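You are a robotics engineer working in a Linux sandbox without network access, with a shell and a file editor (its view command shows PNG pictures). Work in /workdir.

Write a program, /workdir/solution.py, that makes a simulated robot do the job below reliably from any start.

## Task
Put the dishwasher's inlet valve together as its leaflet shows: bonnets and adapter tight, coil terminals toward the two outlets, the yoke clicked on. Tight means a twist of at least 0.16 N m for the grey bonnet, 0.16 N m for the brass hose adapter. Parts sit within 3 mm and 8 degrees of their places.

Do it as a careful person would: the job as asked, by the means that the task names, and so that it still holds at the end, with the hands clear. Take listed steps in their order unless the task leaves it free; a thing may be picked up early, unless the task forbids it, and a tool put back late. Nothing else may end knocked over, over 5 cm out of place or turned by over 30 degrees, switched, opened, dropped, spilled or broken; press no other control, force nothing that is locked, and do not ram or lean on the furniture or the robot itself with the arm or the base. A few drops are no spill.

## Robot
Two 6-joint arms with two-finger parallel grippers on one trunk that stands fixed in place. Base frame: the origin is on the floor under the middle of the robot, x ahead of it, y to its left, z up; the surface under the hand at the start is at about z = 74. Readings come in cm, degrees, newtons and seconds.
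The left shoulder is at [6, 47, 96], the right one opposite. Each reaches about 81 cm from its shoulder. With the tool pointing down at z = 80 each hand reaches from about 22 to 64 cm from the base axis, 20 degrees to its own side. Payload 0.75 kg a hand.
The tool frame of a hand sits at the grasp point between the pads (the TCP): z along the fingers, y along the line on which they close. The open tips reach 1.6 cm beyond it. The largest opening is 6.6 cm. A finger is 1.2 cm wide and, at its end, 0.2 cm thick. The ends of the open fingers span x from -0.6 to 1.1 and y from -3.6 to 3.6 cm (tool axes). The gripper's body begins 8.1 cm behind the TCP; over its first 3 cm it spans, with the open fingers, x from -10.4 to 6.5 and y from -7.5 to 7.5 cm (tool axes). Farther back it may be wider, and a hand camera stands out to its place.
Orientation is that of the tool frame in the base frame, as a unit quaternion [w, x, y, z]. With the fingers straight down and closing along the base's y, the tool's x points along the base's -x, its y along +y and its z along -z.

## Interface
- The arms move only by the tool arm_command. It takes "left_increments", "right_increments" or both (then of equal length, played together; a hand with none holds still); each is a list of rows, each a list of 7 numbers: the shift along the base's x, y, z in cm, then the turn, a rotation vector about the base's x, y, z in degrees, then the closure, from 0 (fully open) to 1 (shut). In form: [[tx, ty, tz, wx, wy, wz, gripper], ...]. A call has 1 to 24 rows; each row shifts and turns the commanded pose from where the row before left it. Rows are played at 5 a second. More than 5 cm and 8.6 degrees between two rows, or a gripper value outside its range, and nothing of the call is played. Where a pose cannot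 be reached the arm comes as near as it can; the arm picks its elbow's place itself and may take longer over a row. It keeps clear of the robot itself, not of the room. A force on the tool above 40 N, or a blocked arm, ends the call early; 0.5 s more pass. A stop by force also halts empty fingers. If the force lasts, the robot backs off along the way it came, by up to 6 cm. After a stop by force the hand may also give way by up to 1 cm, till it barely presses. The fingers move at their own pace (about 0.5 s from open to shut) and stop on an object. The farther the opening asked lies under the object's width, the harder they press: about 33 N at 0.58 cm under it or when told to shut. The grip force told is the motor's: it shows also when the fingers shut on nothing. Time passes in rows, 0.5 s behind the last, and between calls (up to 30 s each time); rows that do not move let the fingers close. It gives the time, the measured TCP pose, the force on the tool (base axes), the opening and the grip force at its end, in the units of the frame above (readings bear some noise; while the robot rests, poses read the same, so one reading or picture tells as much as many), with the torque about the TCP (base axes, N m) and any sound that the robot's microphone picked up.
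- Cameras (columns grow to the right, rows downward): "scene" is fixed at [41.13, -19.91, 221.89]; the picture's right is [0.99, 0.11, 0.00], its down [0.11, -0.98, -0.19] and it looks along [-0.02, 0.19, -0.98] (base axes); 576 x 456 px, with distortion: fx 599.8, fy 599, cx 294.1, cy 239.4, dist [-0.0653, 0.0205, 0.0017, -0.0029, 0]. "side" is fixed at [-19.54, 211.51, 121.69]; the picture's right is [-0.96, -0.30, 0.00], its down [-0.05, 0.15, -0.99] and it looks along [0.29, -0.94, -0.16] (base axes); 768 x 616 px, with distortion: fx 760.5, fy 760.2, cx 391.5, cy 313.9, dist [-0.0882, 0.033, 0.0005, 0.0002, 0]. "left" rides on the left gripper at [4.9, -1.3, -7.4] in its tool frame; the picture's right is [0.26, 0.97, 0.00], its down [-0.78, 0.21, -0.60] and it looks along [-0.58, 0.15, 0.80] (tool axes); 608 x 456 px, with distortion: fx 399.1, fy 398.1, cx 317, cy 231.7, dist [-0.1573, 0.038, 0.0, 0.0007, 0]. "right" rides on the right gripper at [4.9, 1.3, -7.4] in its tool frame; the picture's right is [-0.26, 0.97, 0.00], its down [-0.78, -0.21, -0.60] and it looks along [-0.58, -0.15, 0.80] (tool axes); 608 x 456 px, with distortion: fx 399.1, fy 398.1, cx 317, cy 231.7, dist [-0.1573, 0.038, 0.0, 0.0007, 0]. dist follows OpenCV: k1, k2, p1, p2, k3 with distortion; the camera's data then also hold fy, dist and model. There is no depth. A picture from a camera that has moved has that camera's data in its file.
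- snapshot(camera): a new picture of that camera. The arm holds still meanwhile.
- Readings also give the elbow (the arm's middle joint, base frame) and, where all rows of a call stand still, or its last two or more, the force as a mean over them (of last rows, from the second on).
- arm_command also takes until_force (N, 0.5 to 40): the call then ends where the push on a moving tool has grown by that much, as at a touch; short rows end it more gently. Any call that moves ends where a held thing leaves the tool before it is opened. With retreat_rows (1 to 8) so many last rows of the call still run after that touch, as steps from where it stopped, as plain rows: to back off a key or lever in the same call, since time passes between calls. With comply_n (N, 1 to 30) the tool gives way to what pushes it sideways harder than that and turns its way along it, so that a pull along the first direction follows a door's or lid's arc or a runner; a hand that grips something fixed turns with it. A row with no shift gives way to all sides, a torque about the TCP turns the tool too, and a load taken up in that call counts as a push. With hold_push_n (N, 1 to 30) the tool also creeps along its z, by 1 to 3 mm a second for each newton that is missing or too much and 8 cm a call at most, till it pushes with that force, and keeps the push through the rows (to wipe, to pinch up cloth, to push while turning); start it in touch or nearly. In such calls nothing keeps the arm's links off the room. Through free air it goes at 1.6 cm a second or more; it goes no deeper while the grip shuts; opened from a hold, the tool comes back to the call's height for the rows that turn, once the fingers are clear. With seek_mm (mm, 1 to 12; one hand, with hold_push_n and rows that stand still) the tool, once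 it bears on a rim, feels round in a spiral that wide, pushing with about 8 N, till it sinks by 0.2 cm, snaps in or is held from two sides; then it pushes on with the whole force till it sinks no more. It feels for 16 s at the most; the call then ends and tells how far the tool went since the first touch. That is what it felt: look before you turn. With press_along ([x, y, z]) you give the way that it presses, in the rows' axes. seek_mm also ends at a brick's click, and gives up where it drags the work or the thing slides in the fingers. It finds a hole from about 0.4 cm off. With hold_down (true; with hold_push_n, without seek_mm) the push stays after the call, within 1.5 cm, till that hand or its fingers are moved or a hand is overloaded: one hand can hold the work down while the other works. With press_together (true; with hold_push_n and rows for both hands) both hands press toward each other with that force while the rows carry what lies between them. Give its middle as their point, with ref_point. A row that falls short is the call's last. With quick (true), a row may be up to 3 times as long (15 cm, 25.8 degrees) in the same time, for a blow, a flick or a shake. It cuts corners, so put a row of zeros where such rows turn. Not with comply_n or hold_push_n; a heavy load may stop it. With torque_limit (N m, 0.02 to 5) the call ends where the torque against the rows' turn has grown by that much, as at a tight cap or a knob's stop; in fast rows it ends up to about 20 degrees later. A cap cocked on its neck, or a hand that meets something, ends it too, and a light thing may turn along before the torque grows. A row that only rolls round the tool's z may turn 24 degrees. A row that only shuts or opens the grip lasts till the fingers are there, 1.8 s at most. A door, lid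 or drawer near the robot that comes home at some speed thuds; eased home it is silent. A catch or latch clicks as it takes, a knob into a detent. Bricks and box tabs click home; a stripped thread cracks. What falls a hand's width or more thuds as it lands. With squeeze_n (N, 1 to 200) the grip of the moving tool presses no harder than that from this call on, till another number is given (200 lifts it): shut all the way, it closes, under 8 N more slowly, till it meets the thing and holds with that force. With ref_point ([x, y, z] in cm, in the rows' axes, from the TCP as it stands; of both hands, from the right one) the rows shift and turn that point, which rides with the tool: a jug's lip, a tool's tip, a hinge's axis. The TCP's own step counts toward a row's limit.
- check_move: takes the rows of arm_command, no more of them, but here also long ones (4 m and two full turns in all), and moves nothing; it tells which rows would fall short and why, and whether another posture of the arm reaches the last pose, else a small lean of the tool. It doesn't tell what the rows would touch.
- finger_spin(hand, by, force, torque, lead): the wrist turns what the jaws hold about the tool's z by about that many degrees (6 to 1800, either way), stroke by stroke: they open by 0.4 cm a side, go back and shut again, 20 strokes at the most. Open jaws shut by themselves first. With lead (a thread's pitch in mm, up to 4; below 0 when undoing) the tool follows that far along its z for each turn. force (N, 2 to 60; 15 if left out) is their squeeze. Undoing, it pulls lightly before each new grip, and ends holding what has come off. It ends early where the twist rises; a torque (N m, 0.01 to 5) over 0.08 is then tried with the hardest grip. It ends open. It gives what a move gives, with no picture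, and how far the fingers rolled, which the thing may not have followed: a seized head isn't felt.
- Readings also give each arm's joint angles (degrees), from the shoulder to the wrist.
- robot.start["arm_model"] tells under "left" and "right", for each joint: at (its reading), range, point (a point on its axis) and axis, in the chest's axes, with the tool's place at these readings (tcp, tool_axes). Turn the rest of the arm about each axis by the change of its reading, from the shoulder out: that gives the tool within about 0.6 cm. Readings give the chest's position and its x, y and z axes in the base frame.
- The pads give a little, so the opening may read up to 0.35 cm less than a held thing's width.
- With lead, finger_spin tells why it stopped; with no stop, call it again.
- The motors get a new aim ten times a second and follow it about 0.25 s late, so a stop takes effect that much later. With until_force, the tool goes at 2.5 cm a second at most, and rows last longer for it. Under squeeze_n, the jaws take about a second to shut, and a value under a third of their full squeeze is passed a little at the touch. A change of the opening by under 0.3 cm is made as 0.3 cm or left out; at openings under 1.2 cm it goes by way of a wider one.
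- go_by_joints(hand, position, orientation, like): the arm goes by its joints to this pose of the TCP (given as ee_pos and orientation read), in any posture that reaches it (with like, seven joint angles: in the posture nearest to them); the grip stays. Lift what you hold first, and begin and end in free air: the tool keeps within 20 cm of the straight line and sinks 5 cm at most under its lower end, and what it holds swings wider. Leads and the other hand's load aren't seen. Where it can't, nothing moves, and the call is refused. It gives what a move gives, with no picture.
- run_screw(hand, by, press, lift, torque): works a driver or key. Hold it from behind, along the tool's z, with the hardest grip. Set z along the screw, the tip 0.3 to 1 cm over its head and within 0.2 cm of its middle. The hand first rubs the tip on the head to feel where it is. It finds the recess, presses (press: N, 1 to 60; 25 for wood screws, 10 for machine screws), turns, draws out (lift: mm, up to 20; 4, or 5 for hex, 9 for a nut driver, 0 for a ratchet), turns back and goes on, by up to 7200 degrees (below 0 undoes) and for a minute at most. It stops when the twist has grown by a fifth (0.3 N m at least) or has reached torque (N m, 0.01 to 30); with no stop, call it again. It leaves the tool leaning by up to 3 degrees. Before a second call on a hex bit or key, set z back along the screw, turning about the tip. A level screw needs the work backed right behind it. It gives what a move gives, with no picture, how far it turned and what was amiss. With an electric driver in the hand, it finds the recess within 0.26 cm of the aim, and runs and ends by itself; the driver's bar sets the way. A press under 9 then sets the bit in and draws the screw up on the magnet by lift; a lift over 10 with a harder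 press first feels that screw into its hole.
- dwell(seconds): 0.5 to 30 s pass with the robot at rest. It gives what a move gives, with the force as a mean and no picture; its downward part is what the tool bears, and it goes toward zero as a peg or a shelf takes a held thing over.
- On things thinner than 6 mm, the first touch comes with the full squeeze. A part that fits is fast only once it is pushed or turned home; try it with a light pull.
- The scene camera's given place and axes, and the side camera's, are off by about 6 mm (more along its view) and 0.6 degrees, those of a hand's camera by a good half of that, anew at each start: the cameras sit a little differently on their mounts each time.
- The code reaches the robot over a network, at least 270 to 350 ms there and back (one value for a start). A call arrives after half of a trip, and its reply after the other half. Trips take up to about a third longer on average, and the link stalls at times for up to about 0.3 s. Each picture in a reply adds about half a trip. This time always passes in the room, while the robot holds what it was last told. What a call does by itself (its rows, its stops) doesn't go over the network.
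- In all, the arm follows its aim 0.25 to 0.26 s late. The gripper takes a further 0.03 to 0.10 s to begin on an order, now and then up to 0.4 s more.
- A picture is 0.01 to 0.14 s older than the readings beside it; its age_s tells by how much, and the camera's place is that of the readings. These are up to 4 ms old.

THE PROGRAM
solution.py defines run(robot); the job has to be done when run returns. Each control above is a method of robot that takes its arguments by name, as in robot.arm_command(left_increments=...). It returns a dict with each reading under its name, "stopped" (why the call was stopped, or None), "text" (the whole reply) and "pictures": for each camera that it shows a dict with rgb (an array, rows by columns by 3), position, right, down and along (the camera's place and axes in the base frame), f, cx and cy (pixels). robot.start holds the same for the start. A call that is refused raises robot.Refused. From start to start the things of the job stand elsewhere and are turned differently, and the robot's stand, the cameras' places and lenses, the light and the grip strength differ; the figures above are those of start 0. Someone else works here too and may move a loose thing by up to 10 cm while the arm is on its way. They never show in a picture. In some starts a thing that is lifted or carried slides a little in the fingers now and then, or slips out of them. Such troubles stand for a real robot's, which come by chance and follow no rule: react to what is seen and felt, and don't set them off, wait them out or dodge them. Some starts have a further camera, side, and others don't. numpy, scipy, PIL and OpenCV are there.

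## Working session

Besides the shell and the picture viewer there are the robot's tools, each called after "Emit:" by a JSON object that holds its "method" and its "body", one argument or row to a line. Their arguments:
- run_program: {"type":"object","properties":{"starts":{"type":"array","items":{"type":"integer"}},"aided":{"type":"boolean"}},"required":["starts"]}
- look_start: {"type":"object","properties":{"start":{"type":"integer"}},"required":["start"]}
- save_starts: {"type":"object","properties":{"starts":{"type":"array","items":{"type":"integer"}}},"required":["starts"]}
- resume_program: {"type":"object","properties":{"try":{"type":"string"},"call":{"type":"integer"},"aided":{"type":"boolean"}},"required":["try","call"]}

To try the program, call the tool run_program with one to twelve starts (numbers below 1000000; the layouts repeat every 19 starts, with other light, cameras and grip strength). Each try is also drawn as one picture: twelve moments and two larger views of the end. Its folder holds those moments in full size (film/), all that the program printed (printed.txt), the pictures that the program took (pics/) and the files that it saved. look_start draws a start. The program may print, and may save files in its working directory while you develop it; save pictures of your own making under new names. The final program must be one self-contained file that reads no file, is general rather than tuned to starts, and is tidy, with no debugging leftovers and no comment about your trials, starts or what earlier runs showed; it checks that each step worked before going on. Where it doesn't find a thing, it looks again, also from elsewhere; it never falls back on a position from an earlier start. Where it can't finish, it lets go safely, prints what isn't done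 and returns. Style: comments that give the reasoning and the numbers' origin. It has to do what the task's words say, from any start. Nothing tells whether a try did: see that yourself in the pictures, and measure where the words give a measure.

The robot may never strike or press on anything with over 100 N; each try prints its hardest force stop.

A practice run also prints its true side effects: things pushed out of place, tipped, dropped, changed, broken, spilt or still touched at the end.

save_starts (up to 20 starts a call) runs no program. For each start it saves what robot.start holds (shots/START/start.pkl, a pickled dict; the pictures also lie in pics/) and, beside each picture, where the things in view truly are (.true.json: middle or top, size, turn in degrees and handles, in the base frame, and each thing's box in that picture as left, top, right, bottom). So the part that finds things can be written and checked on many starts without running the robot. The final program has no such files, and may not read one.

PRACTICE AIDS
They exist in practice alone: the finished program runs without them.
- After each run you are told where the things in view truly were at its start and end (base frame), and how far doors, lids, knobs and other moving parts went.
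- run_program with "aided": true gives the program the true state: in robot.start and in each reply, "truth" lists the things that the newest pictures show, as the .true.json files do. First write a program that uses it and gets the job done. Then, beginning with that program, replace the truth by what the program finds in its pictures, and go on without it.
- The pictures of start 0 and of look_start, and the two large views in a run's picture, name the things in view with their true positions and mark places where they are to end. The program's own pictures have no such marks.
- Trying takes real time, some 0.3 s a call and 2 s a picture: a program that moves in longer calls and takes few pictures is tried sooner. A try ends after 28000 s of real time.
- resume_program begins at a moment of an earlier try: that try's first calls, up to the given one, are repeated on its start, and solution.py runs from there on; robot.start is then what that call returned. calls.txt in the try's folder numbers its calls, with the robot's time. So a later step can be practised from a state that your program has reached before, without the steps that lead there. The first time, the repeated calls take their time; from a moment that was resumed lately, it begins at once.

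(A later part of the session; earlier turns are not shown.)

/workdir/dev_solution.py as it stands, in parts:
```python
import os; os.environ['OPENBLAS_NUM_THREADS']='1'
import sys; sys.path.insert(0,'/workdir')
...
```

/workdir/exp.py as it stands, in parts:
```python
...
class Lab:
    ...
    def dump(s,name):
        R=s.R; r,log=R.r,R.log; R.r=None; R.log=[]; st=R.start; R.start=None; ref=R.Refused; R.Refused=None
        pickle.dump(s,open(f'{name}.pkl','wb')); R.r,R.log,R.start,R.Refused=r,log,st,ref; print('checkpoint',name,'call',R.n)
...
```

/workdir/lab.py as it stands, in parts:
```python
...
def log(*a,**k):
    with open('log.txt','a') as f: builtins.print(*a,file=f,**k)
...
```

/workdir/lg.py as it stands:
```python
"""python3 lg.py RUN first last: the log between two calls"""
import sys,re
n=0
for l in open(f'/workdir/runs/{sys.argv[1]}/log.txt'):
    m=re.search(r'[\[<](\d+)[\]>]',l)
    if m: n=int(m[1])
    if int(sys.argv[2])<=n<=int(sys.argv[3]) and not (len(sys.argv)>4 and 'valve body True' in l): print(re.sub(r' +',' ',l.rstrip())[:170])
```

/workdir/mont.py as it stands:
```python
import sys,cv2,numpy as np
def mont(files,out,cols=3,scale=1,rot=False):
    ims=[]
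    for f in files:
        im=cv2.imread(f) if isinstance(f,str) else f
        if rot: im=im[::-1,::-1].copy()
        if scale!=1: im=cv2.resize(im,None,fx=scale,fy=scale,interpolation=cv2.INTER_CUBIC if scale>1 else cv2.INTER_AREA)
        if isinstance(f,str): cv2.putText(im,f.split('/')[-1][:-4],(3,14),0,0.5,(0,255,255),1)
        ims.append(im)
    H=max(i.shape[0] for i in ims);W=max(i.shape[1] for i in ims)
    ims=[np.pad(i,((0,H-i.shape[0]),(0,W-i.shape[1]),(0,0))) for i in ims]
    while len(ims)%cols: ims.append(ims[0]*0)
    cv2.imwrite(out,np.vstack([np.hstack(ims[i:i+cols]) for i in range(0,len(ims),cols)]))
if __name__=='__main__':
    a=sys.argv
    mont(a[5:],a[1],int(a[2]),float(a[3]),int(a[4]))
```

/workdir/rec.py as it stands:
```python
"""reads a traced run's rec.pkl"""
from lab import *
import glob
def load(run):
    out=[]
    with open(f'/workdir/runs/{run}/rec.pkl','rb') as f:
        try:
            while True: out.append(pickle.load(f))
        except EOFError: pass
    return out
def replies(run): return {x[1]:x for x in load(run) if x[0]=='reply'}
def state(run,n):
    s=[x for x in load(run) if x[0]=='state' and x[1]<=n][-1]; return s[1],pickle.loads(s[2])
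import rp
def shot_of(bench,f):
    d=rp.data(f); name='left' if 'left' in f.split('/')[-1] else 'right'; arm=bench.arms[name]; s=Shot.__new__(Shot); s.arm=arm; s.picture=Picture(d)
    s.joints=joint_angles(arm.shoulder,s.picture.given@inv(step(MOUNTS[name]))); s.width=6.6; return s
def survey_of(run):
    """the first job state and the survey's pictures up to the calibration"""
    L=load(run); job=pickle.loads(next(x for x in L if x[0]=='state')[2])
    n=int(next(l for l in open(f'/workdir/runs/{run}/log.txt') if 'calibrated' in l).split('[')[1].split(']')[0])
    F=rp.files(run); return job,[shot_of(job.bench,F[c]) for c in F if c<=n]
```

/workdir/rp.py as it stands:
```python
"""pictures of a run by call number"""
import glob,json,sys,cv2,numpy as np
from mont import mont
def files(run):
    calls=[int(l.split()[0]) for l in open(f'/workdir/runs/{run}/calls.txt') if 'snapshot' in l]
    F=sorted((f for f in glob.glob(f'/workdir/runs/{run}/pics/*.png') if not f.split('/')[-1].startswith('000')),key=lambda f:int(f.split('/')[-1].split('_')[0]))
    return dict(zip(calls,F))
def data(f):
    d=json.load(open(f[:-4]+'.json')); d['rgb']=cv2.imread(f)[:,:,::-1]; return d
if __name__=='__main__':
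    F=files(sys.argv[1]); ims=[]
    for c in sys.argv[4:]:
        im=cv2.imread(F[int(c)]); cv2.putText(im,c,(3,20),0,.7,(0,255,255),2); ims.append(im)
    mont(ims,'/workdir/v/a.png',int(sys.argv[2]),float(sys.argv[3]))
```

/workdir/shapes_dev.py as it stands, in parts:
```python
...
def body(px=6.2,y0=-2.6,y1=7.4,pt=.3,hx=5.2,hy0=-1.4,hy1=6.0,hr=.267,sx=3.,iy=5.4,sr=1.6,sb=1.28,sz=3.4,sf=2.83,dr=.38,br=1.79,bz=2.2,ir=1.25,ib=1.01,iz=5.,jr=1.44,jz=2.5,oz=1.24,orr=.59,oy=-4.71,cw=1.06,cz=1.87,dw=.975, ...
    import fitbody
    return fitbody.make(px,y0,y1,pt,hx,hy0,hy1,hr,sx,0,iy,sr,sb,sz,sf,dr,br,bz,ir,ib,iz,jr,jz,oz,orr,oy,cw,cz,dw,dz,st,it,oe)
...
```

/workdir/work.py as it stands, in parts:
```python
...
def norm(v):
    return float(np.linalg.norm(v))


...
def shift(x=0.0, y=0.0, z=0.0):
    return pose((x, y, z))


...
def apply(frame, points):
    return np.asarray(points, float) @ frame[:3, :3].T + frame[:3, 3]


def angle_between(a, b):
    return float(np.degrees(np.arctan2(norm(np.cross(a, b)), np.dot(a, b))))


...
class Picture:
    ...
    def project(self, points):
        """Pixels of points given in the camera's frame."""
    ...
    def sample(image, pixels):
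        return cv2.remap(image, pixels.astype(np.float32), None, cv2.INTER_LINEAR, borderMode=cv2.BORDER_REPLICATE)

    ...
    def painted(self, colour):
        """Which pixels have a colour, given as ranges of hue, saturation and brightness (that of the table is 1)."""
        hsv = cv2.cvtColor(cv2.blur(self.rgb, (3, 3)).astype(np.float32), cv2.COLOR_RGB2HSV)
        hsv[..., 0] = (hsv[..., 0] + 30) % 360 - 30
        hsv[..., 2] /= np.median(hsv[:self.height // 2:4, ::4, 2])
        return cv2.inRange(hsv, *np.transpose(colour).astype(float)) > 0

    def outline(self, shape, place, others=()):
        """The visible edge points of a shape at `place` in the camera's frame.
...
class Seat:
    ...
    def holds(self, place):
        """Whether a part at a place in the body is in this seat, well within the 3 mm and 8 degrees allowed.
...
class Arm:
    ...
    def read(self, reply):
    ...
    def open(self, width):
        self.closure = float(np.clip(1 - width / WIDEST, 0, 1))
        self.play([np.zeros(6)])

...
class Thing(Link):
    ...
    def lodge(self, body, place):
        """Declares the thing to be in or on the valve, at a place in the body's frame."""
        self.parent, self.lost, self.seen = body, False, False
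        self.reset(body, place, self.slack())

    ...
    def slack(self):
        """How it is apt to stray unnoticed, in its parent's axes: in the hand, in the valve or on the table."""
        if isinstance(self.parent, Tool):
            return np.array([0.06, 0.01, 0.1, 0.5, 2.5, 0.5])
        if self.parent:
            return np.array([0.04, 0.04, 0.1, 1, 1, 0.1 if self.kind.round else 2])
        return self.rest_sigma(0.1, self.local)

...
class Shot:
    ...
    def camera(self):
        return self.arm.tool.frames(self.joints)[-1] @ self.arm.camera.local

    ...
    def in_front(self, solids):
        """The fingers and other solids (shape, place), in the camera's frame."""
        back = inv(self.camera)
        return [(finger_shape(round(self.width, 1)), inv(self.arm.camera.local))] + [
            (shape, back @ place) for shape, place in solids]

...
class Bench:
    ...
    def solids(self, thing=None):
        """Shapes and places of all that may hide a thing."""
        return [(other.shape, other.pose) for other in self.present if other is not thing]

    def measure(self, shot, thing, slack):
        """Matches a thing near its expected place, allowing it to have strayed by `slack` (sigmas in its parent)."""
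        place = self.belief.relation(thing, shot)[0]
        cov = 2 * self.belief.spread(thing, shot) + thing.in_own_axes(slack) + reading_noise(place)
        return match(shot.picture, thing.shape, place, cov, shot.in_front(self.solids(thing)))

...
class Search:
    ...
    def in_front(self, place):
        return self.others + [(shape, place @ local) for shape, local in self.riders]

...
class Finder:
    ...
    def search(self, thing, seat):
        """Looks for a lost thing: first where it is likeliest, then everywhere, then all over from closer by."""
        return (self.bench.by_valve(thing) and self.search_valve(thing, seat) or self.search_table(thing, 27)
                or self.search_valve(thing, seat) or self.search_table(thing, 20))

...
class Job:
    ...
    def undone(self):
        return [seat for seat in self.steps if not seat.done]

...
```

```bash
cd /workdir; python3 lg.py 050_start63 440 500 x | tail -50
```

```text
 [441] aimed [-0.2 -1.3 -3.5]
 [442] plunger True s0.60v1.00 s0.74v0.99 s0.44v0.99 d [-0.6 1.6 -1.6] err[-2.5 -1.9 5.9] tilt 7/6
 [447] aimed [0.5 0.1 0.5]
 [448] plunger True s0.64v1.00 d [0. 0. 1.1] err[-1.9 -1. 6.7] tilt 1/12
 [452] aimed [ 0.1 -0.5 1.2]
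 [453] plunger True s0.62v1.00 s0.69v0.99 s0.70v0.90 d [-0. 0. 0.4] err[-2.6 -1.1 7.7] tilt 1/13
 [458] aimed [ 0.2 -0.1 1.3]
 [459] plunger True s0.58v1.00 s0.55v1.01 s0.60v0.93 d [-0.3 0.6 1.7] err[-3. 0.7 8.1] tilt 4/19
 [464] aimed [0. 1.4 2.6]
 [465] plunger True s0.47v1.00 s0.64v0.99 s0.66v1.00 d [ 0. -0.1 0.3] err[-2.9 0.5 4.8] tilt 1/41
 [467] aimed [-0.5 -0.1 -0.5]
 [468] plunger True s0.46v1.00 s0.54v0.98 s0.55v0.99 d [ 0. 0. -0.4] err[-3. 0.1 4.3] tilt 1/40
 [469] bear 0.58 F [ 0.6 -2. 3.9]
 [470] down 1.3 [ 0.1 -2.3 -5. ] F [ 3.4 0.6 -1.1] true [-4.3 -0.53 4.7 ] t40 y-167 body[39.9, -12.0] 93.0
 [470] inserted [-3.23 -0. 3.15] true [-4.3 -0.53 4.7 ] t40 y-167 body[39.9, -12.0] 93.0
 [473] plunger True s0.48v0.92 s0.60v0.97 d [ 4.2 -2.9 -1.7] err[-1.7 68.7 45.3] tilt 5/90
 [476] plunger True s0.16v0.86 s0.48v0.87 d [-1.9 4. -6.5] err[-3.7 72.7 38.7] tilt 9/90
 [478] plunger False s0.36v0.96 s0.38v0.92 d [0. 0. 0.] err[-3.7 72.6 38.7] tilt 9/90
!! [478] Setback: the plunger doesn't sit well.
 [478] to grip plunger right at [ 41.43 -14.83 78.77] tilt 9 pitch 0
 [481] plunger False s0.26v0.88 s0.36v0.93 d [0. 0. 0.] err[-3.7 72.7 38.7] tilt 9/90
!! [481] Setback: the plunger isn't where it should be.
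 [481] to relocate plunger [ 41.43 -14.83 78.77]
 [496] find plunger False [ 41.43 -14.83 78.77] err[-3.7 72.7 38.7] tilt 9/90
 [496] VALVE search plunger False 0.12 true [-10.19 -0.02 0.9 ] t90 y116 body[39.9, -12.0] 93.0
```

```bash
cd /workdir; python3 lg.py 050_start63 405 442 x | tail -50; rm -f v/a.png; python3 rp.py 050_start63 3 0.8 $(python3 -c "
import rp; F=rp.files('050_start63'); print(*[c for c in F if 425<=c<=473][:9])")
```

```text
 [410] plunger True s0.59v1.00 s0.62v1.00 d [-0.1 0. -0. ] err[-1.8 -0.1 -0.5] tilt 0/0
 [415] aimed [-1. -1.3 -1.3]
 [416] plunger True s0.58v1.00 s0.59v1.00 d [-0. -0. -0.] err[-1.8 -0.1 -0.5] tilt 0/0
 [419] aimed [0.9 0.3 1.2]
 [420] plunger True s0.51v1.00 s0.50v1.00 d [-1.1 -1.3 0. ] err[-2.9 -1.4 -0.5] tilt 0/0
 [422] aimed [ 0.3 -0.9 -1.4]
 [423] plunger True s0.54v1.00 s0.55v1.00 d [ 1.3 -0.3 -0. ] err[-1.6 -1.7 -0.5] tilt 0/0
 [424] down 2.8 [-1.5 -1.7 -0.9] F [-6.5 -8.1 4. ]
 [425] aimed [-0.3 -0.8 -0.6]
 [426] shut 1.06
 [426] gripped plunger right tilt 45 pitch 45 w 1.06/1.19 at [43.43 11.62 76.98] q [ 53. 64. 52. 35. 27. 126.]
 [428] plunger True s0.66v0.96 d [-0.1 1.5 0.5] err[-2.8 -0.5 -0.4] tilt 0/0
 [428] to insert
 [430] plunger True s0.49v0.95 s0.50v0.97 s0.62v1.00 d [ 0.2 -1.3 5. ] err[-2. -1.4 4.9] tilt 10/0
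 [432] aimed [ 0.2 -0.1 0.4]
 [433] plunger True s0.55v1.00 s0.60v1.00 s0.51v0.95 d [0. 0. 0.5] err[-2. -0.8 5.9] tilt 0/10
 [434] down 1.3 [-1.5 2. 5.2] F [-2.5 -1.5 7.8] true [-2.74 0.13 5.6 ] t14 y-166 body[40.7, -11.9] 96.0
 [436] plunger True s0.51v1.00 s0.61v1.00 s0.61v1.00 d [ 0.7 -1.5 0.6] err[-1.8 -2.1 6. ] tilt 8/14
 [441] aimed [-0.2 -1.3 -3.5]
 [442] plunger True s0.60v1.00 s0.74v0.99 s0.44v0.99 d [-0.6 1.6 -1.6] err[-2.5 -1.9 5.9] tilt 7/6
```

View /workdir/v/a.png

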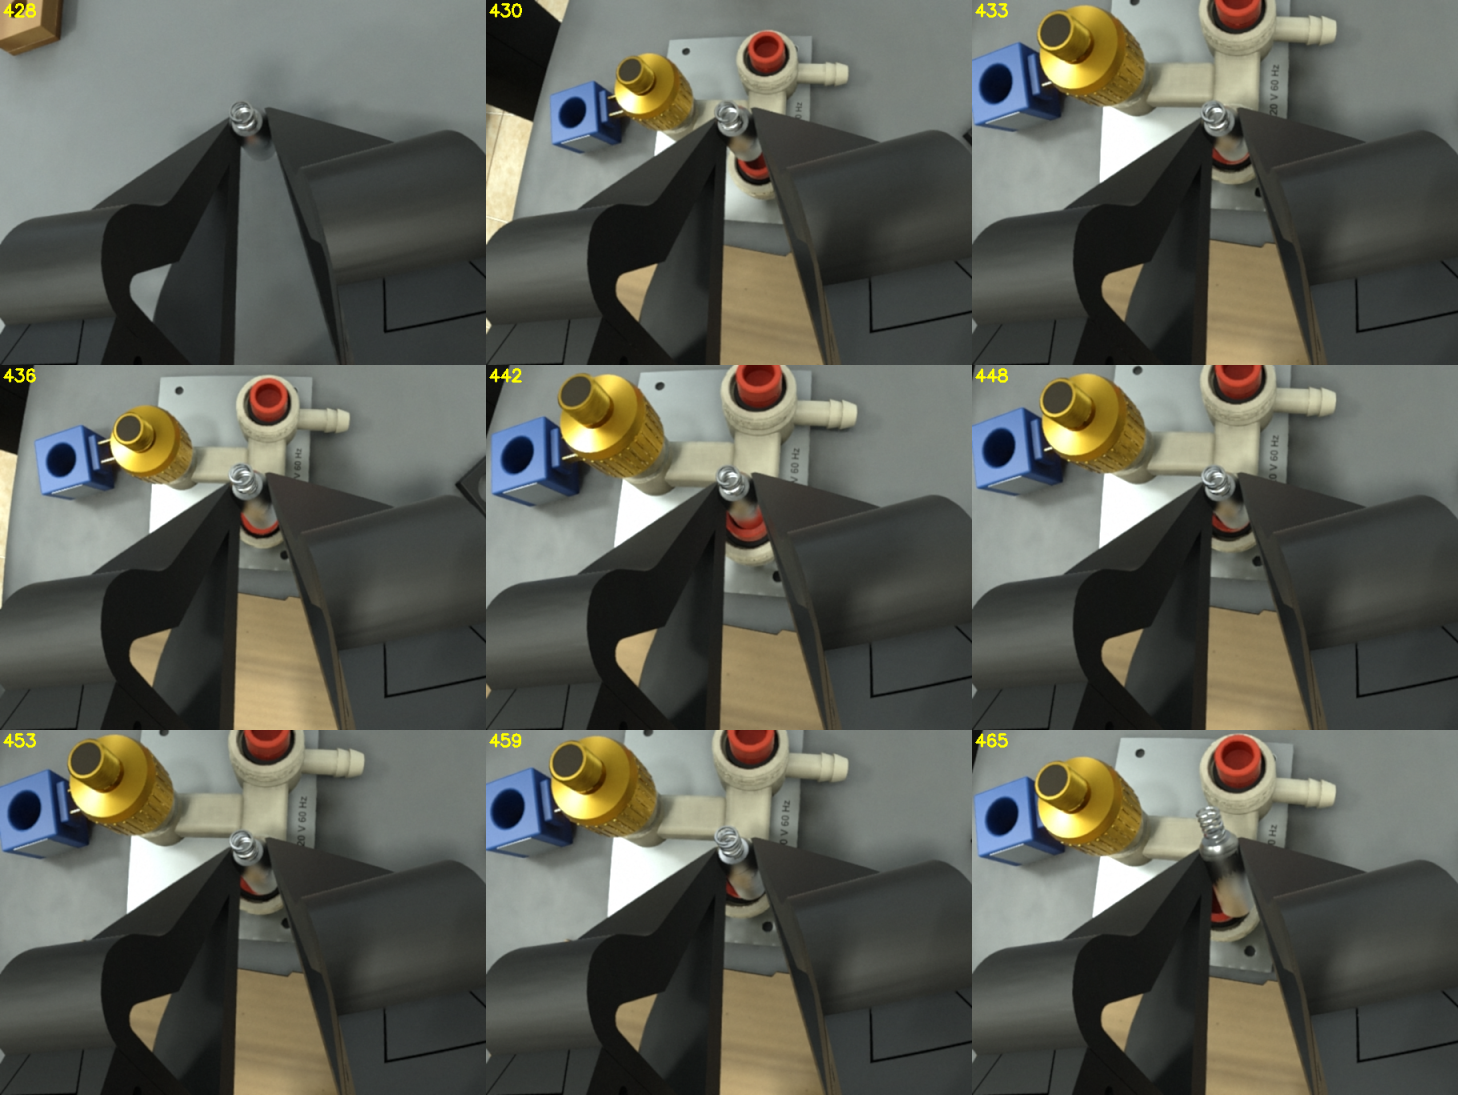

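```bash
cd /workdir; cat > col.py <<'EOF'
"""support and colour share for parts that are in their seats, and for parts that are not there yet"""
import os; os.environ['OPENBLAS_NUM_THREADS']='1'
from rec import *
cv2.setNumThreads(1)
def shares(b,shot,t,place):
    pic=shot.picture
    pts=pic.outline(t.shape,place,shot.in_front(b.solids(t)))[1]
    if not len(pts): return 0,0
    out=[]
    for k in (0.2,0.4):
        px=pic.project(apply(place,(1-k)*pts+k*t.kind.middle))
        out+=[float(pic.sample(np.float32(pic.painted(c)),px[None]).mean()) for c in (t.kind.colour,DIAPHRAGM.colour)]
    return out
rows=[]
for run in sys.argv[2:]:
    L=load(run); F=rp.files(run); R={x[1]:x for x in L if x[0]=='reply'}
    for x in L:
        if x[0]!='state' or x[1] not in F: continue
        job=pickle.loads(x[2]); b=job.bench; body=b.body
        shot=shot_of(b,F[x[1]]); shot.width=shot.arm.width
        if body.lost or shot.arm.held or norm(shot.camera[:3,3]-body.middle)>26: continue
        tr=[t for t in R[x[1]][4].get('truth',[])]
        for k,seat in enumerate(job.steps):
            same=[s for s in job.steps if s.at==seat.at or seat.kind is YOKE]
            i=same.index(seat)
            if seat.part:
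                if any(s.part for s in same[i+1:]): continue
                t=seat.part; pos=True
                if t.lost: continue
            else:
                if not all(s.part for s in same[:i] if s is not seat): continue
                t=next((t for t in b.things if t.kind is seat.kind and not any(s.part is t for s in job.steps)),None); pos=False
                if t is None or t.parent is body: continue
                keep_=(t.parent,t.local,t.lost,b.belief.cov.copy())
                t.lodge(body,shift(*seat.at,seat.home))
            m=b.measure(shot,t,t.slack()); ms=[m]
            if m.in_view>=.2:
                if m.support<.62:
                    w=b.measure(shot,t,5*t.slack())
                    if w.support>m.support+.12: m=w
                loc=inv(body.pose)@shot.camera@m.place
                view=angle_between(shot.camera[:3,3]-t.middle,Z)
                rows.append((run,x[1],t.kind.name,pos,m.support,m.in_view,*shares(b,shot,t,m.place),bool(seat.holds(loc)),view,seat.done))
            if not pos: t.parent,t.local,t.lost,b.belief.cov=keep_
    print(run,len(rows),flush=True)
pickle.dump(rows,open(sys.argv[1],'wb'))
EOF
ls runs | grep -E '^(039|043|050)' | wc -l
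(python3 col.py /tmp/col_a.pkl $(ls runs | grep -E '^(050)') > /tmp/col_a.txt 2>&1 &
python3 col.py /tmp/col_b.pkl $(ls runs | grep -E '^(043|039)') > /tmp/col_b.txt 2>&1; wait); tail -3 /tmp/col_a.txt /tmp/col_b.txt
```

```text
36tail: option used in invalid context -- 3
```

```bash
cd /workdir; tail -n3 /tmp/col_a.txt; tail -n3 /tmp/col_b.txt; cat > t.py <<'EOF'
import pickle,numpy as np
R=pickle.load(open('/tmp/col_a.pkl','rb'))+pickle.load(open('/tmp/col_b.pkl','rb'))
np.set_printoptions(precision=2,suppress=True,linewidth=190)
for k in sorted({r[2] for r in R}):
    for pos in (True,False):
        A=np.array([r[4:] for r in R if r[2]==k and r[3]==pos],float)
        if not len(A): continue
        q=[0,2,10,50] if pos else [50,90,98,100]
        print(k.ljust(12),'IN ' if pos else 'out',len(A),'sup',np.percentile(A[:,0],q),'own.2',np.percentile(A[:,2],q),'own.4',np.percentile(A[:,4],q), 'pass',int(((A[:,0]>.42)&(A[:,6]>0)).sum()))
        if k=='plunger': print('     red.2',np.percentile(A[:,3],[0,2,10,50,90,98,100]),'red.4',np.percentile(A[:,5],[0,2,10,50,90,98,100]))
EOF
python3 t.py
```

```text
050_start61 835
050_start62 907
050_start63 992
043_start29 1758
043_start30 1834
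043_start31 1921
adapter      IN  494 sup [0.54 0.61 0.64 0.72] own.2 [0.   0.62 0.77 0.87] own.4 [0.   0.25 0.7  0.89] pass 494
adapter      out 87 sup [0.28 0.34 0.42 0.54] own.2 [0.13 0.17 0.19 0.34] own.4 [0.18 0.33 0.39 0.44] pass 0
blue coil    IN  168 sup [0.1  0.3  0.66 0.74] own.2 [0.   0.   0.23 0.65] own.4 [0.   0.   0.14 0.71] pass 160
blue coil    out 82 sup [0.22 0.32 0.39 0.51] own.2 [0. 0. 0. 0.] own.4 [0. 0. 0. 0.] pass 1
bonnet       IN  203 sup [0.55 0.6  0.63 0.72] own.2 [0.7  0.82 1.   1.  ] own.4 [0.49 0.66 1.   1.  ] pass 203
bonnet       out 263 sup [0.28 0.51 0.62 0.71] own.2 [0.81 0.91 0.94 1.  ] own.4 [0.62 0.71 0.86 0.98] pass 4
diaphragm    IN  274 sup [0.63 0.69 0.75 0.83] own.2 [0.66 0.76 0.92 0.99] own.4 [0.   0.5  0.97 1.  ] pass 271
diaphragm    out 336 sup [0.47 0.62 0.7  0.72] own.2 [0. 0. 0. 0.] own.4 [0. 0. 0. 0.] pass 58
orange coil  IN  89 sup [0.35 0.65 0.7  0.75] own.2 [0.   0.14 0.23 0.83] own.4 [0.   0.02 0.14 0.67] pass 87
orange coil  out 119 sup [0.21 0.33 0.38 0.46] own.2 [0.   0.   0.05 0.07] own.4 [0.   0.   0.03 0.04] pass 0
plunger      IN  232 sup [0.31 0.5  0.58 0.69] own.2 [0.   0.67 0.76 0.85] own.4 [0.   0.65 0.91 0.98] pass 219
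     red.2 [0.   0.   0.   0.05 0.11 0.16 1.  ] red.4 [0.   0.   0.   0.   0.   0.08 1.  ]
plunger      out 215 sup [0.33 0.54 0.65 0.83] own.2 [0.35 0.7  0.8  0.82] own.4 [0.17 0.72 0.81 0.95] pass 6
     red.2 [0.1  0.18 0.27 0.6  1.   1.   1.  ] red.4 [0.03 0.18 0.27 0.72 1.   1.   1.  ]
restrictor   IN  72 sup [0.64 0.73 0.76 0.88] own.2 [0.6  0.6  0.69 0.81] own.4 [0.54 0.59 0.68 0.77] pass 65
restrictor   out 23 sup [0.62 0.71 0.79 0.8 ] own.2 [0. 0. 0. 0.] own.4 [0. 0. 0. 0.] pass 2
strainer     IN  87 sup [0.72 0.73 0.85 0.89] own.2 [0.54 0.55 0.59 0.68] own.4 [0.   0.   0.02 0.23] pass 87
strainer     out 73 sup [0.63 0.77 0.82 0.84] own.2 [0.   0.13 0.29 0.38] own.4 [0.   0.02 0.12 0.14] pass 49
yoke         IN  26 sup [0.63 0.64 0.66 0.71] own.2 [0.37 0.5  0.74 0.83] own.4 [0.37 0.53 0.74 0.82] pass 25
yoke         out 70 sup [0.37 0.43 0.46 0.46] own.2 [0.06 0.11 0.12 0.16] own.4 [0.07 0.17 0.22 0.22] pass 8
```

```bash
cd /workdir; cat > t2.py <<'EOF'
import pickle,numpy as np
R=pickle.load(open('/tmp/col_a.pkl','rb'))+pickle.load(open('/tmp/col_b.pkl','rb'))
def show(f,n=14):
    for r in [r for r in R if f(r)][:n]: print(*r[:4],*np.round(r[4:10],2),r[10],round(r[11]),r[12])
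print('coil low'); show(lambda r:'coil' in r[2] and r[3] and r[6]<.2,30)
print('plunger in red'); show(lambda r:r[2]=='plunger' and r[3] and r[9]>.05)
print('plunger out not red'); show(lambda r:r[2]=='plunger' and not r[3] and r[9]<.22)
print('strainer out'); show(lambda r:r[2]=='strainer' and not r[3] and r[6]>.15)
print('adapter low'); show(lambda r:r[2]=='adapter' and r[3] and r[6]<.55)
EOF
python3 t2.py
```

```text
coil low
050_start44 888 blue coil True 0.74 0.62 0.16 0.0 0.13 0.0 True 16 True
050_start44 888 orange coil True 0.75 0.32 0.0 0.0 0.0 0.0 True 9 True
050_start45 853 blue coil True 0.74 0.55 0.13 0.0 0.05 0.0 True 8 True
050_start57 816 blue coil True 0.79 0.52 0.19 0.0 0.15 0.0 True 13 True
050_start57 816 orange coil True 0.75 0.37 0.2 0.0 0.11 0.0 True 10 True
050_start58 814 blue coil True 0.78 0.4 0.19 0.0 0.1 0.0 True 9 True
050_start59 773 orange coil True 0.88 0.49 0.18 0.0 0.09 0.0 True 7 True
050_start60 883 blue coil True 0.39 1.02 0.0 0.0 0.0 0.0 True 5 False
050_start60 883 blue coil True 0.39 1.02 0.0 0.0 0.0 0.0 True 5 True
050_start60 907 blue coil True 0.1 1.03 0.0 0.0 0.0 0.0 True 54 True
050_start60 946 blue coil True 0.14 0.76 0.0 0.0 0.0 0.0 True 29 True
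050_start60 946 blue coil True 0.14 0.76 0.0 0.0 0.0 0.0 True 29 True
050_start60 969 blue coil True 0.25 0.47 0.0 0.0 0.0 0.0 False 51 True
050_start60 1007 blue coil True 0.4 0.5 0.0 0.0 0.0 0.0 False 25 True
050_start62 806 blue coil True 0.66 0.6 0.16 0.0 0.12 0.0 True 12 True
050_start62 806 orange coil True 0.75 0.5 0.2 0.0 0.14 0.0 True 12 True
039_start27 1057 orange coil True 0.35 0.71 0.13 0.0 0.02 0.0 True 36 True
043_start14 1080 blue coil True 0.71 0.48 0.16 0.0 0.13 0.0 False 10 True
043_start21 812 blue coil True 0.79 0.48 0.15 0.0 0.15 0.0 True 19 True
043_start21 812 orange coil True 0.83 0.59 0.15 0.0 0.06 0.0 True 8 True
plunger in red
050_start46 605 plunger True 0.53 0.34 0.6 0.13 0.55 0.05 True 43 True
050_start63 473 plunger True 0.61 0.92 0.0 1.0 0.0 1.0 False 13 False
039_start27 618 plunger True 0.31 0.95 0.6 0.35 0.55 0.39 True 27 False
039_start27 618 plunger True 0.31 0.95 0.6 0.35 0.55 0.39 True 27 True
043_start31 481 plunger True 0.72 0.91 0.82 0.16 0.88 0.11 False 26 True
043_start31 481 plunger True 0.72 0.91 0.82 0.16 0.88 0.11 False 26 True
plunger out not red
039_start36 355 plunger False 0.22 1.0 0.74 0.1 0.95 0.03 False 35 False
039_start36 355 plunger False 0.22 1.0 0.74 0.1 0.95 0.03 False 35 False
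043_start29 332 plunger False 0.28 0.99 0.8 0.18 0.81 0.18 False 36 False
043_start29 332 plunger False 0.28 0.99 0.8 0.18 0.81 0.18 False 36 False
043_start30 365 plunger False 0.16 0.9 0.81 0.18 0.81 0.18 True 34 False
043_start30 365 plunger False 0.16 0.9 0.81 0.18 0.81 0.18 True 34 False
043_start31 414 plunger False 0.26 0.99 0.82 0.16 0.84 0.14 False 35 False
043_start31 414 plunger False 0.26 0.99 0.82 0.16 0.84 0.14 False 35 False
strainer out
050_start60 207 strainer False 0.62 0.67 0.38 0.0 0.14 0.0 False 31 False
050_start60 207 strainer False 0.62 0.67 0.38 0.0 0.14 0.0 False 31 False
039_start19 131 strainer False 0.65 0.69 0.17 0.0 0.0 0.0 True 21 False
039_start19 131 strainer False 0.65 0.69 0.17 0.0 0.0 0.0 True 21 False
043_start19 133 strainer False 0.65 0.69 0.19 0.0 0.03 0.0 True 21 False
043_start19 133 strainer False 0.65 0.69 0.19 0.0 0.03 0.0 True 21 False
adapter low
039_start13 390 adapter True 0.87 0.26 0.0 0.0 0.0 0.0 True 53 True
039_start13 390 adapter True 0.87 0.26 0.0 0.0 0.0 0.0 True 53 True
043_start28 975 adapter True 0.87 0.48 0.47 0.0 0.32 0.0 True 22 True
043_start31 414 adapter True 0.82 0.34 0.42 0.0 0.0 0.0 True 52 True
043_start31 414 adapter True 0.82 0.34 0.42 0.0 0.0 0.0 True 52 True
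043_start31 773 adapter True 0.75 0.2 0.47 0.0 0.0 0.0 True 41 True
```

```bash
cd /workdir; python3 lg.py 039_start27 612 622 x | head; python3 lg.py 043_start31 478 483 x; cat >> t2.py <<'EOF'
print('coil mid'); show(lambda r:'coil' in r[2] and r[3] and .2<=r[6]<.5 and not r[12],30)
print('others low'); show(lambda r:r[2] in ('yoke','diaphragm','restrictor','strainer') and r[3] and r[6]<.58,30)
EOF
python3 t2.py | sed -n '/coil mid/,$p'; cat > t3.py <<'EOF'
import rp,cv2,sys
from mont import mont
ims=[]
for a in sys.argv[3:]:
    r,c=a.split(':'); im=cv2.imread(rp.files(r)[int(c)]); cv2.putText(im,a,(3,20),0,.7,(0,255,255),2); ims.append(im)
mont(ims,'/workdir/v/a.png',int(sys.argv[1]),float(sys.argv[2]))
EOF
rm -f v/a.png; python3 t3.py 2 0.9 039_start27:618 043_start31:481 050_start63:473 050_start60:207
```

```text
 [613] plunger False s0.24v0.94 s0.29v0.99 d [0. 0. 0.] err[54.6 9.8 -0.2] tilt 0/0
!! [613] Setback: the plunger isn't where it should be.
 [613] to relocate plunger [39.16 6.68 79.58]
 [616] plunger True s0.32v0.92 s0.33v0.97 d [-1. 0.5 -3.2] err[53.6 10.4 -3.4] tilt 3/0
 [618] plunger True s0.30v0.96 s0.37v0.97 d [-0.5 -1. 3. ] err[53.1 9.3 -0.3] tilt 5/0
 [618] relocated plunger lost=False [39.02 6.63 79.57] err[53.1 9.3 -0.3] tilt 5/0
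== [618] t=1946 done plunger [2.98 0.06 3.59] true [-2.95 -0.15 5.6 ] t0 y38 body[36.6, 7.3] 2.0
 [618] to grip bonnet left at [50.3 27.81 75.76] tilt 32 pitch 75
 [622] bonnet True s0.75v0.97 d [0.1 0.3 0.1] err[-5.3 7.3 0.5] tilt 107/107
 [478] down 1.3 [ 0.2 0.8 -0.6] F [-2.6 -5.3 3.5] true [ 2.96 -0.03 5.6 ] t0 y7 body[41.6, 13.3] 165.0
 [478] inserted [ 3. -0.08 3.59] true [ 2.96 -0.03 5.6 ] t0 y7 body[41.6, 13.3] 165.0
 [481] plunger True s0.70v0.93 d [ 0.3 -0.2 -0.3] err[-7.4 -6.9 -0.1] tilt 1/0
== [481] t=1416 done plunger [3. 0.01 3.57] true [ 2.96 -0.03 5.6 ] t0 y7 body[41.6, 13.3] 165.0
 [481] to grip bonnet left at [43.64 28.44 75.78] tilt 32 pitch 75
coil mid
others low
039_start12 235 strainer True 0.89 0.75 0.57 0.0 0.56 0.0 True 51 True
039_start13 216 strainer True 0.87 0.74 0.56 0.0 0.54 0.0 True 50 True
039_start22 206 strainer True 0.92 0.79 0.55 0.0 0.3 0.0 True 31 False
039_start22 206 strainer True 0.92 0.79 0.55 0.0 0.3 0.0 True 31 True
039_start27 1057 yoke True 0.69 0.51 0.37 0.0 0.37 0.0 False 31 False
043_start31 237 strainer True 0.9 0.73 0.54 0.0 0.53 0.0 True 50 True
```

View /workdir/v/a.png

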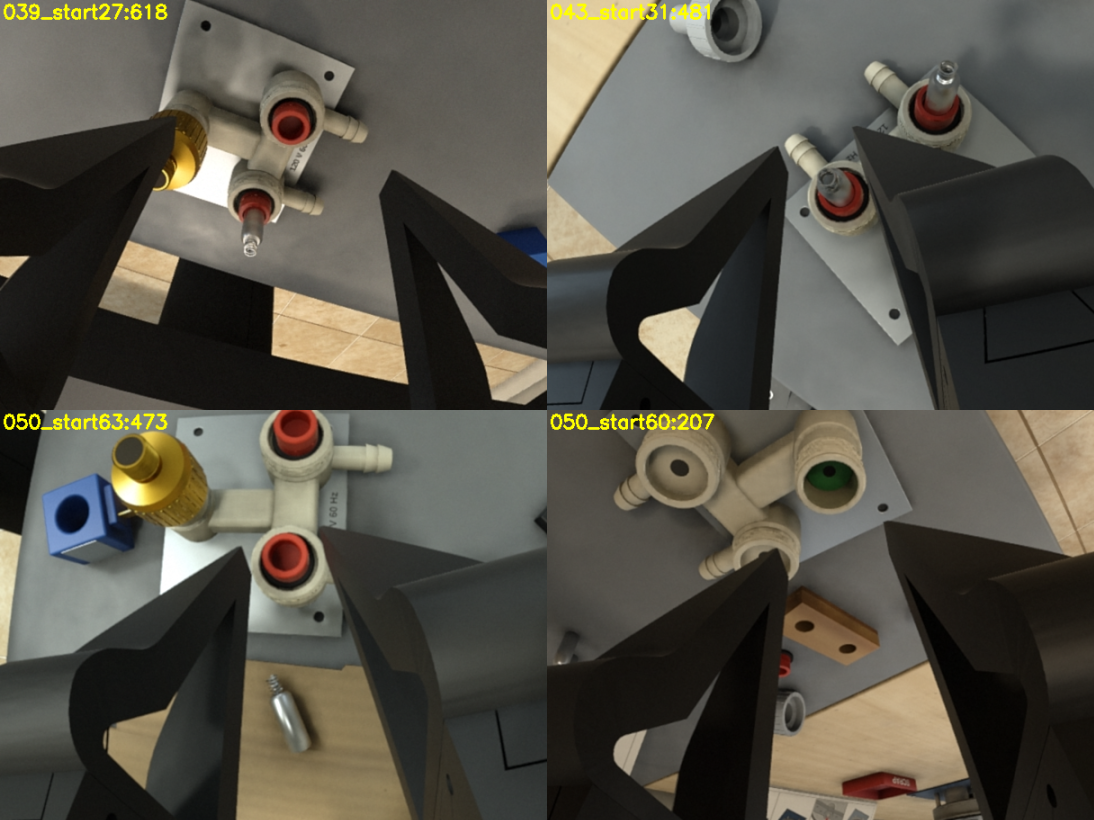

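```bash
cd /workdir; cat > ih.py <<'EOF'
"""in-hand estimates against the truth, by how end-on the part is seen"""
from rec import *
import re,collections
T=collections.defaultdict(list)
for run in sorted(r for r in os.listdir('runs') if r[:3] in sys.argv[1:]):
    S={x[1]:x[2] for x in load(run) if x[0]=='state'}
    lines=open(f'runs/{run}/log.txt').read().split('\n')
    for i,l in enumerate(lines):
        if 'to insert' not in l: continue
        n=int(re.search(r'\[(\d+)\]',l)[1]); k=max(c for c in S if c<=n); job=pickle.loads(S[k]); arm=job.bench.carrier
        if not arm: continue
        p=arm.held; eye=(inv(p.local)@arm.camera.local)[:3,3]; view=angle_between(eye-p.kind.middle,Z)
        ez=[];downs=0;bad=''
        for m in lines[i+1:]:
            if 'inserted' in m: break
            if m.startswith('!!'): bad=m[:70]; break
            if ' down ' in m: downs+=1
            g=re.search(p.kind.name+r' True .* err\[\s*(\S+)\s+(\S+)\s+(\S+?)\s*\] tilt (\d+)/(\d+)',m)
            if g: ez.append((abs(float(g[3])),abs(int(g[4])-int(g[5]))))
        downs-=len(job.undone[0].gates)
        e=np.max(ez,0) if ez else (0,0)
        T[p.kind.name.split()[-1],int(view//10*10)].append((e[0],e[1],downs>0,bad!=''))
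        if e[0]>2.5 or e[1]>5: print(run,n,p.kind.name,'view %.0f'%view,e,downs,bad)
for k in sorted(T):
    A=np.array(T[k],float); print(k,len(A),'z50/max',np.median(A[:,0]).round(1),A[:,0].max(),'tilt max',A[:,1].max(),'struck',int(A[:,2].sum()),'trouble',int(A[:,3].sum()))
EOF
sed -i '2i import os' ih.py; python3 ih.py 039 043 050
```

```text
039_start13 438 plunger view 8 [5.8 2. ] 0 
039_start18 799 blue coil view 11 [2.7 4. ] 0 
039_start22 433 plunger view 17 [2.8 2. ] 0 
039_start25 534 plunger view 44 [3.5 3. ] 0 
039_start25 644 bonnet view 27 [4.3 1. ] 0 
039_start27 585 plunger view 30 [10.1  7. ] 0 
043_start25 470 plunger view 44 [4.3 3. ] 0 
043_start31 457 plunger view 18 [2.7 3. ] 0 
050_start44 451 plunger view 6 [4. 3.] 1 
050_start63 428 plunger view 18 [ 8.1 40. ] 1 
('adapter', 20) 3 z50/max 0.5 0.8 tilt max 1.0 struck 0 trouble 0
('adapter', 30) 33 z50/max 0.5 0.8 tilt max 1.0 struck 2 trouble 0
('bonnet', 20) 76 z50/max 1.1 4.3 tilt max 1.0 struck 16 trouble 6
('coil', 0) 4 z50/max 1.6 1.8 tilt max 3.0 struck 0 trouble 0
('coil', 10) 5 z50/max 1.5 2.7 tilt max 4.0 struck 0 trouble 0
('coil', 20) 28 z50/max 0.6 1.1 tilt max 2.0 struck 0 trouble 1
('coil', 30) 25 z50/max 0.7 1.2 tilt max 2.0 struck 0 trouble 0
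('coil', 40) 1 z50/max 1.1 1.1 tilt max 1.0 struck 0 trouble 0
('coil', 50) 2 z50/max 1.2 1.3 tilt max 2.0 struck 0 trouble 0
('coil', 60) 2 z50/max 0.6 1.0 tilt max 1.0 struck 0 trouble 0
('diaphragm', 0) 7 z50/max 1.1 1.7 tilt max 2.0 struck 0 trouble 0
('diaphragm', 10) 3 z50/max 1.5 1.5 tilt max 2.0 struck 0 trouble 0
('diaphragm', 20) 50 z50/max 0.7 1.5 tilt max 3.0 struck 0 trouble 2
('diaphragm', 30) 4 z50/max 0.4 0.9 tilt max 1.0 struck 0 trouble 1
('diaphragm', 40) 12 z50/max 0.8 1.3 tilt max 3.0 struck 0 trouble 0
('plunger', 0) 11 z50/max 1.5 5.8 tilt max 4.0 struck 1 trouble 1
('plunger', 10) 5 z50/max 2.7 8.1 tilt max 40.0 struck 1 trouble 0
('plunger', 20) 46 z50/max 0.8 2.4 tilt max 3.0 struck 0 trouble 2
('plunger', 30) 8 z50/max 0.6 10.1 tilt max 7.0 struck 0 trouble 0
('plunger', 40) 5 z50/max 1.1 4.3 tilt max 4.0 struck 0 trouble 0
('restrictor', 0) 4 z50/max 1.0 1.6 tilt max 2.0 struck 0 trouble 0
('restrictor', 10) 6 z50/max 0.9 1.4 tilt max 1.0 struck 0 trouble 3
('restrictor', 20) 23 z50/max 0.7 1.8 tilt max 2.0 struck 0 trouble 1
('restrictor', 30) 2 z50/max 0.6 0.6 tilt max 1.0 struck 0 trouble 0
('restrictor', 40) 5 z50/max 0.4 0.9 tilt max 2.0 struck 0 trouble 0
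('restrictor', 60) 1 z50/max 0.4 0.4 tilt max 2.0 struck 0 trouble 0
('strainer', 0) 4 z50/max 0.5 1.6 tilt max 3.0 struck 0 trouble 0
('strainer', 10) 3 z50/max 0.5 0.7 tilt max 1.0 struck 1 trouble 0
('strainer', 20) 19 z50/max 0.6 1.1 tilt max 1.0 struck 1 trouble 1
('strainer', 30) 1 z50/max 0.8 0.8 tilt max 0.0 struck 0 trouble 0
('strainer', 40) 10 z50/max 0.7 1.5 tilt max 1.0 struck 0 trouble 0
('yoke', 0) 8 z50/max 0.6 1.1 tilt max 2.0 struck 1 trouble 1
('yoke', 10) 15 z50/max 0.6 1.6 tilt max 4.0 struck 0 trouble 0
('yoke', 20) 11 z50/max 0.8 1.6 tilt max 1.0 struck 0 trouble 0
```

```bash
cd /workdir; cat > t.py <<'EOF'
import re,os
for run in sorted(r for r in os.listdir('runs') if r[:3] in ('039','043','050')):
    held=None
    for l in open(f'runs/{run}/log.txt'):
        g=re.search(r'gripped (.*) (left|right) ',l)
        if g: held=g[1]
        if 'inserted' in l or '] set down' in l or ' roll ' in l or 'slipped' in l: held=None
        g=held and re.search(r'\[(\d+)\] '+held+r' True (.*) d \[\s*(\S+)\s+(\S+)\s+(\S+?)\s*\] err\[\s*(\S+)\s+(\S+)\s+(\S+?)\s*\] (tilt.*)',l)
        if g and abs(float(g[5]))>1.9: print(run,g[1],held,re.sub(r'v\S+','',g[2]),'dz',g[5],'ez',g[8],g[9])
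EOF
python3 t.py
```

```text
039_start12 196 strainer s0.91 dz -2.1 ez 0.2 tilt 0/0
039_start12 1113 yoke s0.68 dz -3. ez 1.2 tilt 5/2
039_start16 753 orange coil s0.70 dz -3.2 ez 0.3 tilt 4/5
039_start20 507 plunger s0.64 dz -2.4 ez -1.4 tilt 2/1
039_start20 889 blue coil s0.63 dz -2.9 ez -0. tilt 1/1
039_start25 125 orange coil s0.62 s0.56 s0.56 dz -4.7 ez -0.6 tilt 3/4
039_start25 471 diaphragm s0.75 dz -2.9 ez -0.6 tilt 1/1
039_start25 560 plunger s0.66 dz -2. ez -3.5 tilt 3/0
039_start25 651 bonnet s0.52 s0.73 dz -5. ez -1. tilt 1/1
039_start25 931 blue coil s0.68 dz -3.4 ez 2.1 tilt 0/2
039_start25 998 orange coil s0.74 dz -2.6 ez 0.4 tilt 1/0
039_start27 479 diaphragm s0.69 dz -2.7 ez -0.6 tilt 0/0
039_start27 598 plunger s0.57 s0.66 s0.69 dz -10.7 ez -10.1 tilt 7/0
039_start27 968 orange coil s0.80 dz -4. ez 0.6 tilt 2/3
039_start27 1003 orange coil s0.67 dz -3. ez 0.2 tilt 4/2
039_start27 1041 yoke s0.78 dz -2.7 ez 0.3 tilt 0/1
043_start14 694 bonnet s0.59 s0.59 s0.59 dz -2.6 ez -0.8 tilt 0/1
043_start14 815 bonnet s0.64 dz -3.4 ez -0.9 tilt 1/2
043_start14 890 bonnet s0.64 dz -3.1 ez 0.1 tilt 1/1
043_start21 733 orange coil s0.69 dz -4.6 ez 0.8 tilt 15/15
043_start23 830 blue coil s0.66 dz -2.3 ez 1.2 tilt 0/1
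043_start23 877 orange coil s0.62 dz -3.2 ez 0.3 tilt 2/2
043_start23 881 orange coil s0.71 dz -3.7 ez -0. tilt 1/0
043_start24 341 diaphragm s0.72 dz -3.1 ez -0. tilt 2/3
043_start24 706 orange coil s0.61 s0.61 s0.61 dz -3.2 ez 0.4 tilt 4/3
043_start24 712 orange coil s0.67 dz -4.4 ez 0.3 tilt 4/2
043_start25 408 diaphragm s0.79 dz -2.7 ez -0.4 tilt 2/2
043_start25 708 bonnet s0.61 s0.62 s0.62 dz -2.3 ez 1.2 tilt 17/18
043_start26 630 bonnet s0.73 dz -3.9 ez -0.4 tilt 1/1
043_start27 188 strainer s0.89 dz -2.2 ez 0.9 tilt 0/2
043_start27 757 blue coil s0.66 dz -2.1 ez 0.1 tilt 1/0
043_start27 763 blue coil s0.66 dz -2.5 ez 0.5 tilt 1/1
043_start27 789 orange coil s0.69 dz -2.1 ez 0.3 tilt 4/2
043_start27 793 orange coil s0.81 dz -2.2 ez 0.3 tilt 0/1
043_start29 635 bonnet s0.71 dz -2.2 ez -0.9 tilt 0/1
043_start30 150 strainer s0.91 dz 2. ez 0.4 tilt 2/0
043_start31 823 orange coil s0.72 dz -3.5 ez 0.6 tilt 0/1
050_start46 832 yoke s0.73 dz -3.2 ez 0.9 tilt 1/2
050_start48 880 yoke s0.80 dz -2. ez -0.5 tilt 0/0
050_start60 193 restrictor s0.79 dz -2.5 ez 0.3 tilt 2/3
050_start60 874 blue coil s0.67 dz -2.2 ez 1.7 tilt 2/1
050_start60 897 orange coil s0.78 dz -4. ez 0.1 tilt 3/4
050_start62 726 blue coil s0.74 dz -2.5 ez 0.6 tilt 1/1
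050_start63 430 plunger s0.49 s0.50 s0.62 dz 5. ez 4.9 tilt 10/0
```

```bash
cd /workdir; cat > t.py <<'EOF'
import re,os,collections,numpy as np
T=collections.defaultdict(list)
for run in sorted(r for r in os.listdir('runs') if r[:3] in ('039','043','050')):
    held=None
    for l in open(f'runs/{run}/log.txt'):
        g=re.search(r'gripped (.*) (left|right) ',l)
        if g: held=g[1]
        g=re.search(r'\[(\d+)\] inserted \[(.*?)\] true \[(.*?)\] t(\d+)',l)
        if g:
            p=np.array(g[2].split(),float); lat=min(np.hypot(*(p[:2]-a)) for a in ((0,5.4),(3,0),(-3,0),(0,0)))
            T[held.split()[-1]].append((lat,p[2],int(g[4])))
            if lat>.22 or int(g[4])>5: print(run,l.strip()[:90],held)
np.set_printoptions(precision=2,suppress=True)
for k,A in T.items():
    A=np.array(A); print(k,len(A),'lat',np.percentile(A[:,0],[50,95,100]),'z',np.percentile(A[:,1],[0,3,50,97,100]))
EOF
python3 t.py; cat ps.py | head -50
```

```text
039_start13 [469] inserted [ 2.93 -0.21  3.92] true [ 2.97 -0.15  6.4 ] t1 y67 body[38.7, 9.3] 163.0 plunger
039_start14 [690] inserted [-3.08  0.18  3.52] true [-3.07  0.12  6.7 ] t9 y25 body[44.2, 16.9] -173.0 bonnet
043_start23 [459] inserted [3.21 0.21 3.19] true [ 3.14 -0.    4.1 ] t6 y-41 body[39.6, 11.8] -82.0 diaphragm
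043_start24 [750] inserted [-0.22  0.03  7.81] true [-0.03  0.05  8.8 ] t1 y-179 body[40.1, 8.4] -93.0 yoke
050_start45 [811] inserted [3.46 1.5  7.3 ] true [ 2.96 -0.05  9.7 ] t26 y-2 body[46.8, 18.0] -96.0 orange coil
050_start48 [129] inserted [0.1  5.53 4.83] true [0.01 5.46 5.5 ] t10 y89 body[43.8, 18.4] -94.0 restrictor
050_start60 [237] inserted [0.23 5.35 4.19] true [0.03 5.38 5.1 ] t1 y62 body[38.5, 8.6] 76.0 strainer
050_start60 [879] inserted [-3.02 -1.26  6.66] true [-2.81 -1.84  8.1 ] t52 y2 body[38.6, 8.7] 71.0 blue coil
050_start63 [159] inserted [-0.22  5.3   4.78] true [-0.09  5.36  5.3 ] t1 y167 body[40.9, -11.5] 93.0 restrictor
050_start63 [470] inserted [-3.23 -0.    3.15] true [-4.3  -0.53  4.7 ] t40 y-167 body[39.9, -12.0] 93 plunger
restrictor 37 lat [0.07 0.18 0.24] z [4.18 4.19 4.5  4.78 4.83]
strainer 36 lat [0.05 0.16 0.24] z [3.87 3.88 4.11 4.57 4.63]
adapter 36 lat [0.06 0.12 0.18] z [4.71 4.72 4.77 5.02 5.14]
diaphragm 73 lat [0.07 0.16 0.3 ] z [2.7  2.71 2.82 3.23 3.25]
plunger 72 lat [0.07 0.2  0.23] z [3.15 3.4  3.59 3.82 3.92]
bonnet 70 lat [0.06 0.15 0.21] z [3.06 3.06 3.16 3.43 3.52]
coil 66 lat [0.08 0.17 1.57] z [4.61 4.62 4.7  5.53 7.3 ]
yoke 33 lat [0.08 0.14 0.22] z [7.73 7.73 7.82 8.09 8.12]
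"""kinematic test of the planner: does a fallen part get into its seat?"""
from bm import *
import sys
def setup(i):
    b,truth=truth_bench(i); lf=next(t for t in truth if t['name']=='valve leaflet')
    pl=pose((*lf['centre'][:2],74),rot((lf['yaw']+90)*Z))@shift(-9.7); b.leaflets=[(leaflet_shape(42),pl)]
    for a in b.arms.values(): a.tool.offsets=np.r_[0,0,0,np.random.default_rng(i).normal(0,3,3)]; a.tool.joints=a.tool.joints_for(parking(a))
    P=Planner(b)
    if not P.body_is_handy:
        arm,G,w,path,bl=P.body_move(b.body); b.body.put(path[-1],.1)
        for t in bl:
            P.reserved=path; s,c=P.spots(t); t.put(shift(*s[c.argmin()],TABLE),.1)
        P.reserved=path[:0]
    return b,P
def trial(i,k,rest,rng,verbose=False):
    b,P=setup(i); steps=leaflet_steps(); seat=steps[k]; used=[]
    for s in steps[:k]:
        t=next(t for t in b.things if t.kind is s.kind and t not in used); used.append(t); s.take_in(t,b.body); t.local=shift(*s.at,s.home)
    parts=[t for t in b.things if t.kind is seat.kind and t not in used]; part=parts[0]; kind=part.kind
    if rest is not None:
        spots=PLAN[::4,::4,:2].reshape(-1,2); spots=spots[P.on_table(spots)>-1]; spots=spots[P.elbow_room(spots,part)>kind.radius+.3]
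        part.put(shift(*spots[rng.integers(len(spots))],TABLE)@turn(rng.uniform(0,360)*Z)@kind.rests[rest][0],.1)
    out=[f'L{i} {kind.name} r{rest} {part.middle[:2].round()} body{b.body.pose[:2,3].round()}']
    goal=part
    for move in range(12):
        c=P.next_grasp([goal],seat)
        if c[0]==np.inf: return 99,out+['no grasp']
        _,arm,part,g,w=c; kind=part.kind; tool=part.pose@g@step(rng.normal(0,1,6)*(.07,.02,.12,.5,1.5,.5))
        if kind.round: part.local=part.local@turn((heading(g[:3,1] if abs(g[2,1])<.5 else g[:3,0])-90)*Z)
        arm.tool.joints=arm.tool.joints_for(shift(z=3)@tool); part.reset(arm.tool,inv(tool)@part.pose,np.ones(6)); arm.held=part
        out.append(f'{arm.name[0]}{angle_between(tool[:3,2],-Z):.0f}')
        if part is not goal: out.append(kind.name)
        elif P.fit_option(arm,seat,part,inv(part.local),w)[1] is not None: return move,out
        cost,stance,rs=P.place_option(arm,part,inv(part.local),w,*P.spots(part))
        if stance is None: return 98,out+['no place']
        out.append(f'>{angle_between((stance@inv(part.local))[:3,2],-Z):.0f} {rs[:2,3].round()} up{rs[2,:3].round().astype(int)};')
        part.put(rs@step(rng.normal(0,1,6)*(.1,.1,0,0,0,0)),.1); arm.held=None; arm.tool.joints=arm.tool.joints_for(parking(arm)); P.setbacks+=.3; P.reserved=P.reserved[:0]
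    return 12,out
if __name__=='__main__':
    rng=np.random.default_rng(int(sys.argv[2])); n=int(sys.argv[1])
    for k in map(int,sys.argv[3:]):
        kind=leaflet_steps()[k].kind
        for rest in range(len(kind.rests)):
            t0=time.time(); R=[trial(int(rng.integers(19)),k,rest,rng) for _ in range(n)]
            print(kind.name,rest,[r[0] for r in R],'%.0fs'%(time.time()-t0))
            for r in [r for r in R if r[0]>kind.rests[rest][1]+2][:1]: print('     ',*r[1][:10],r[1][-1])
```

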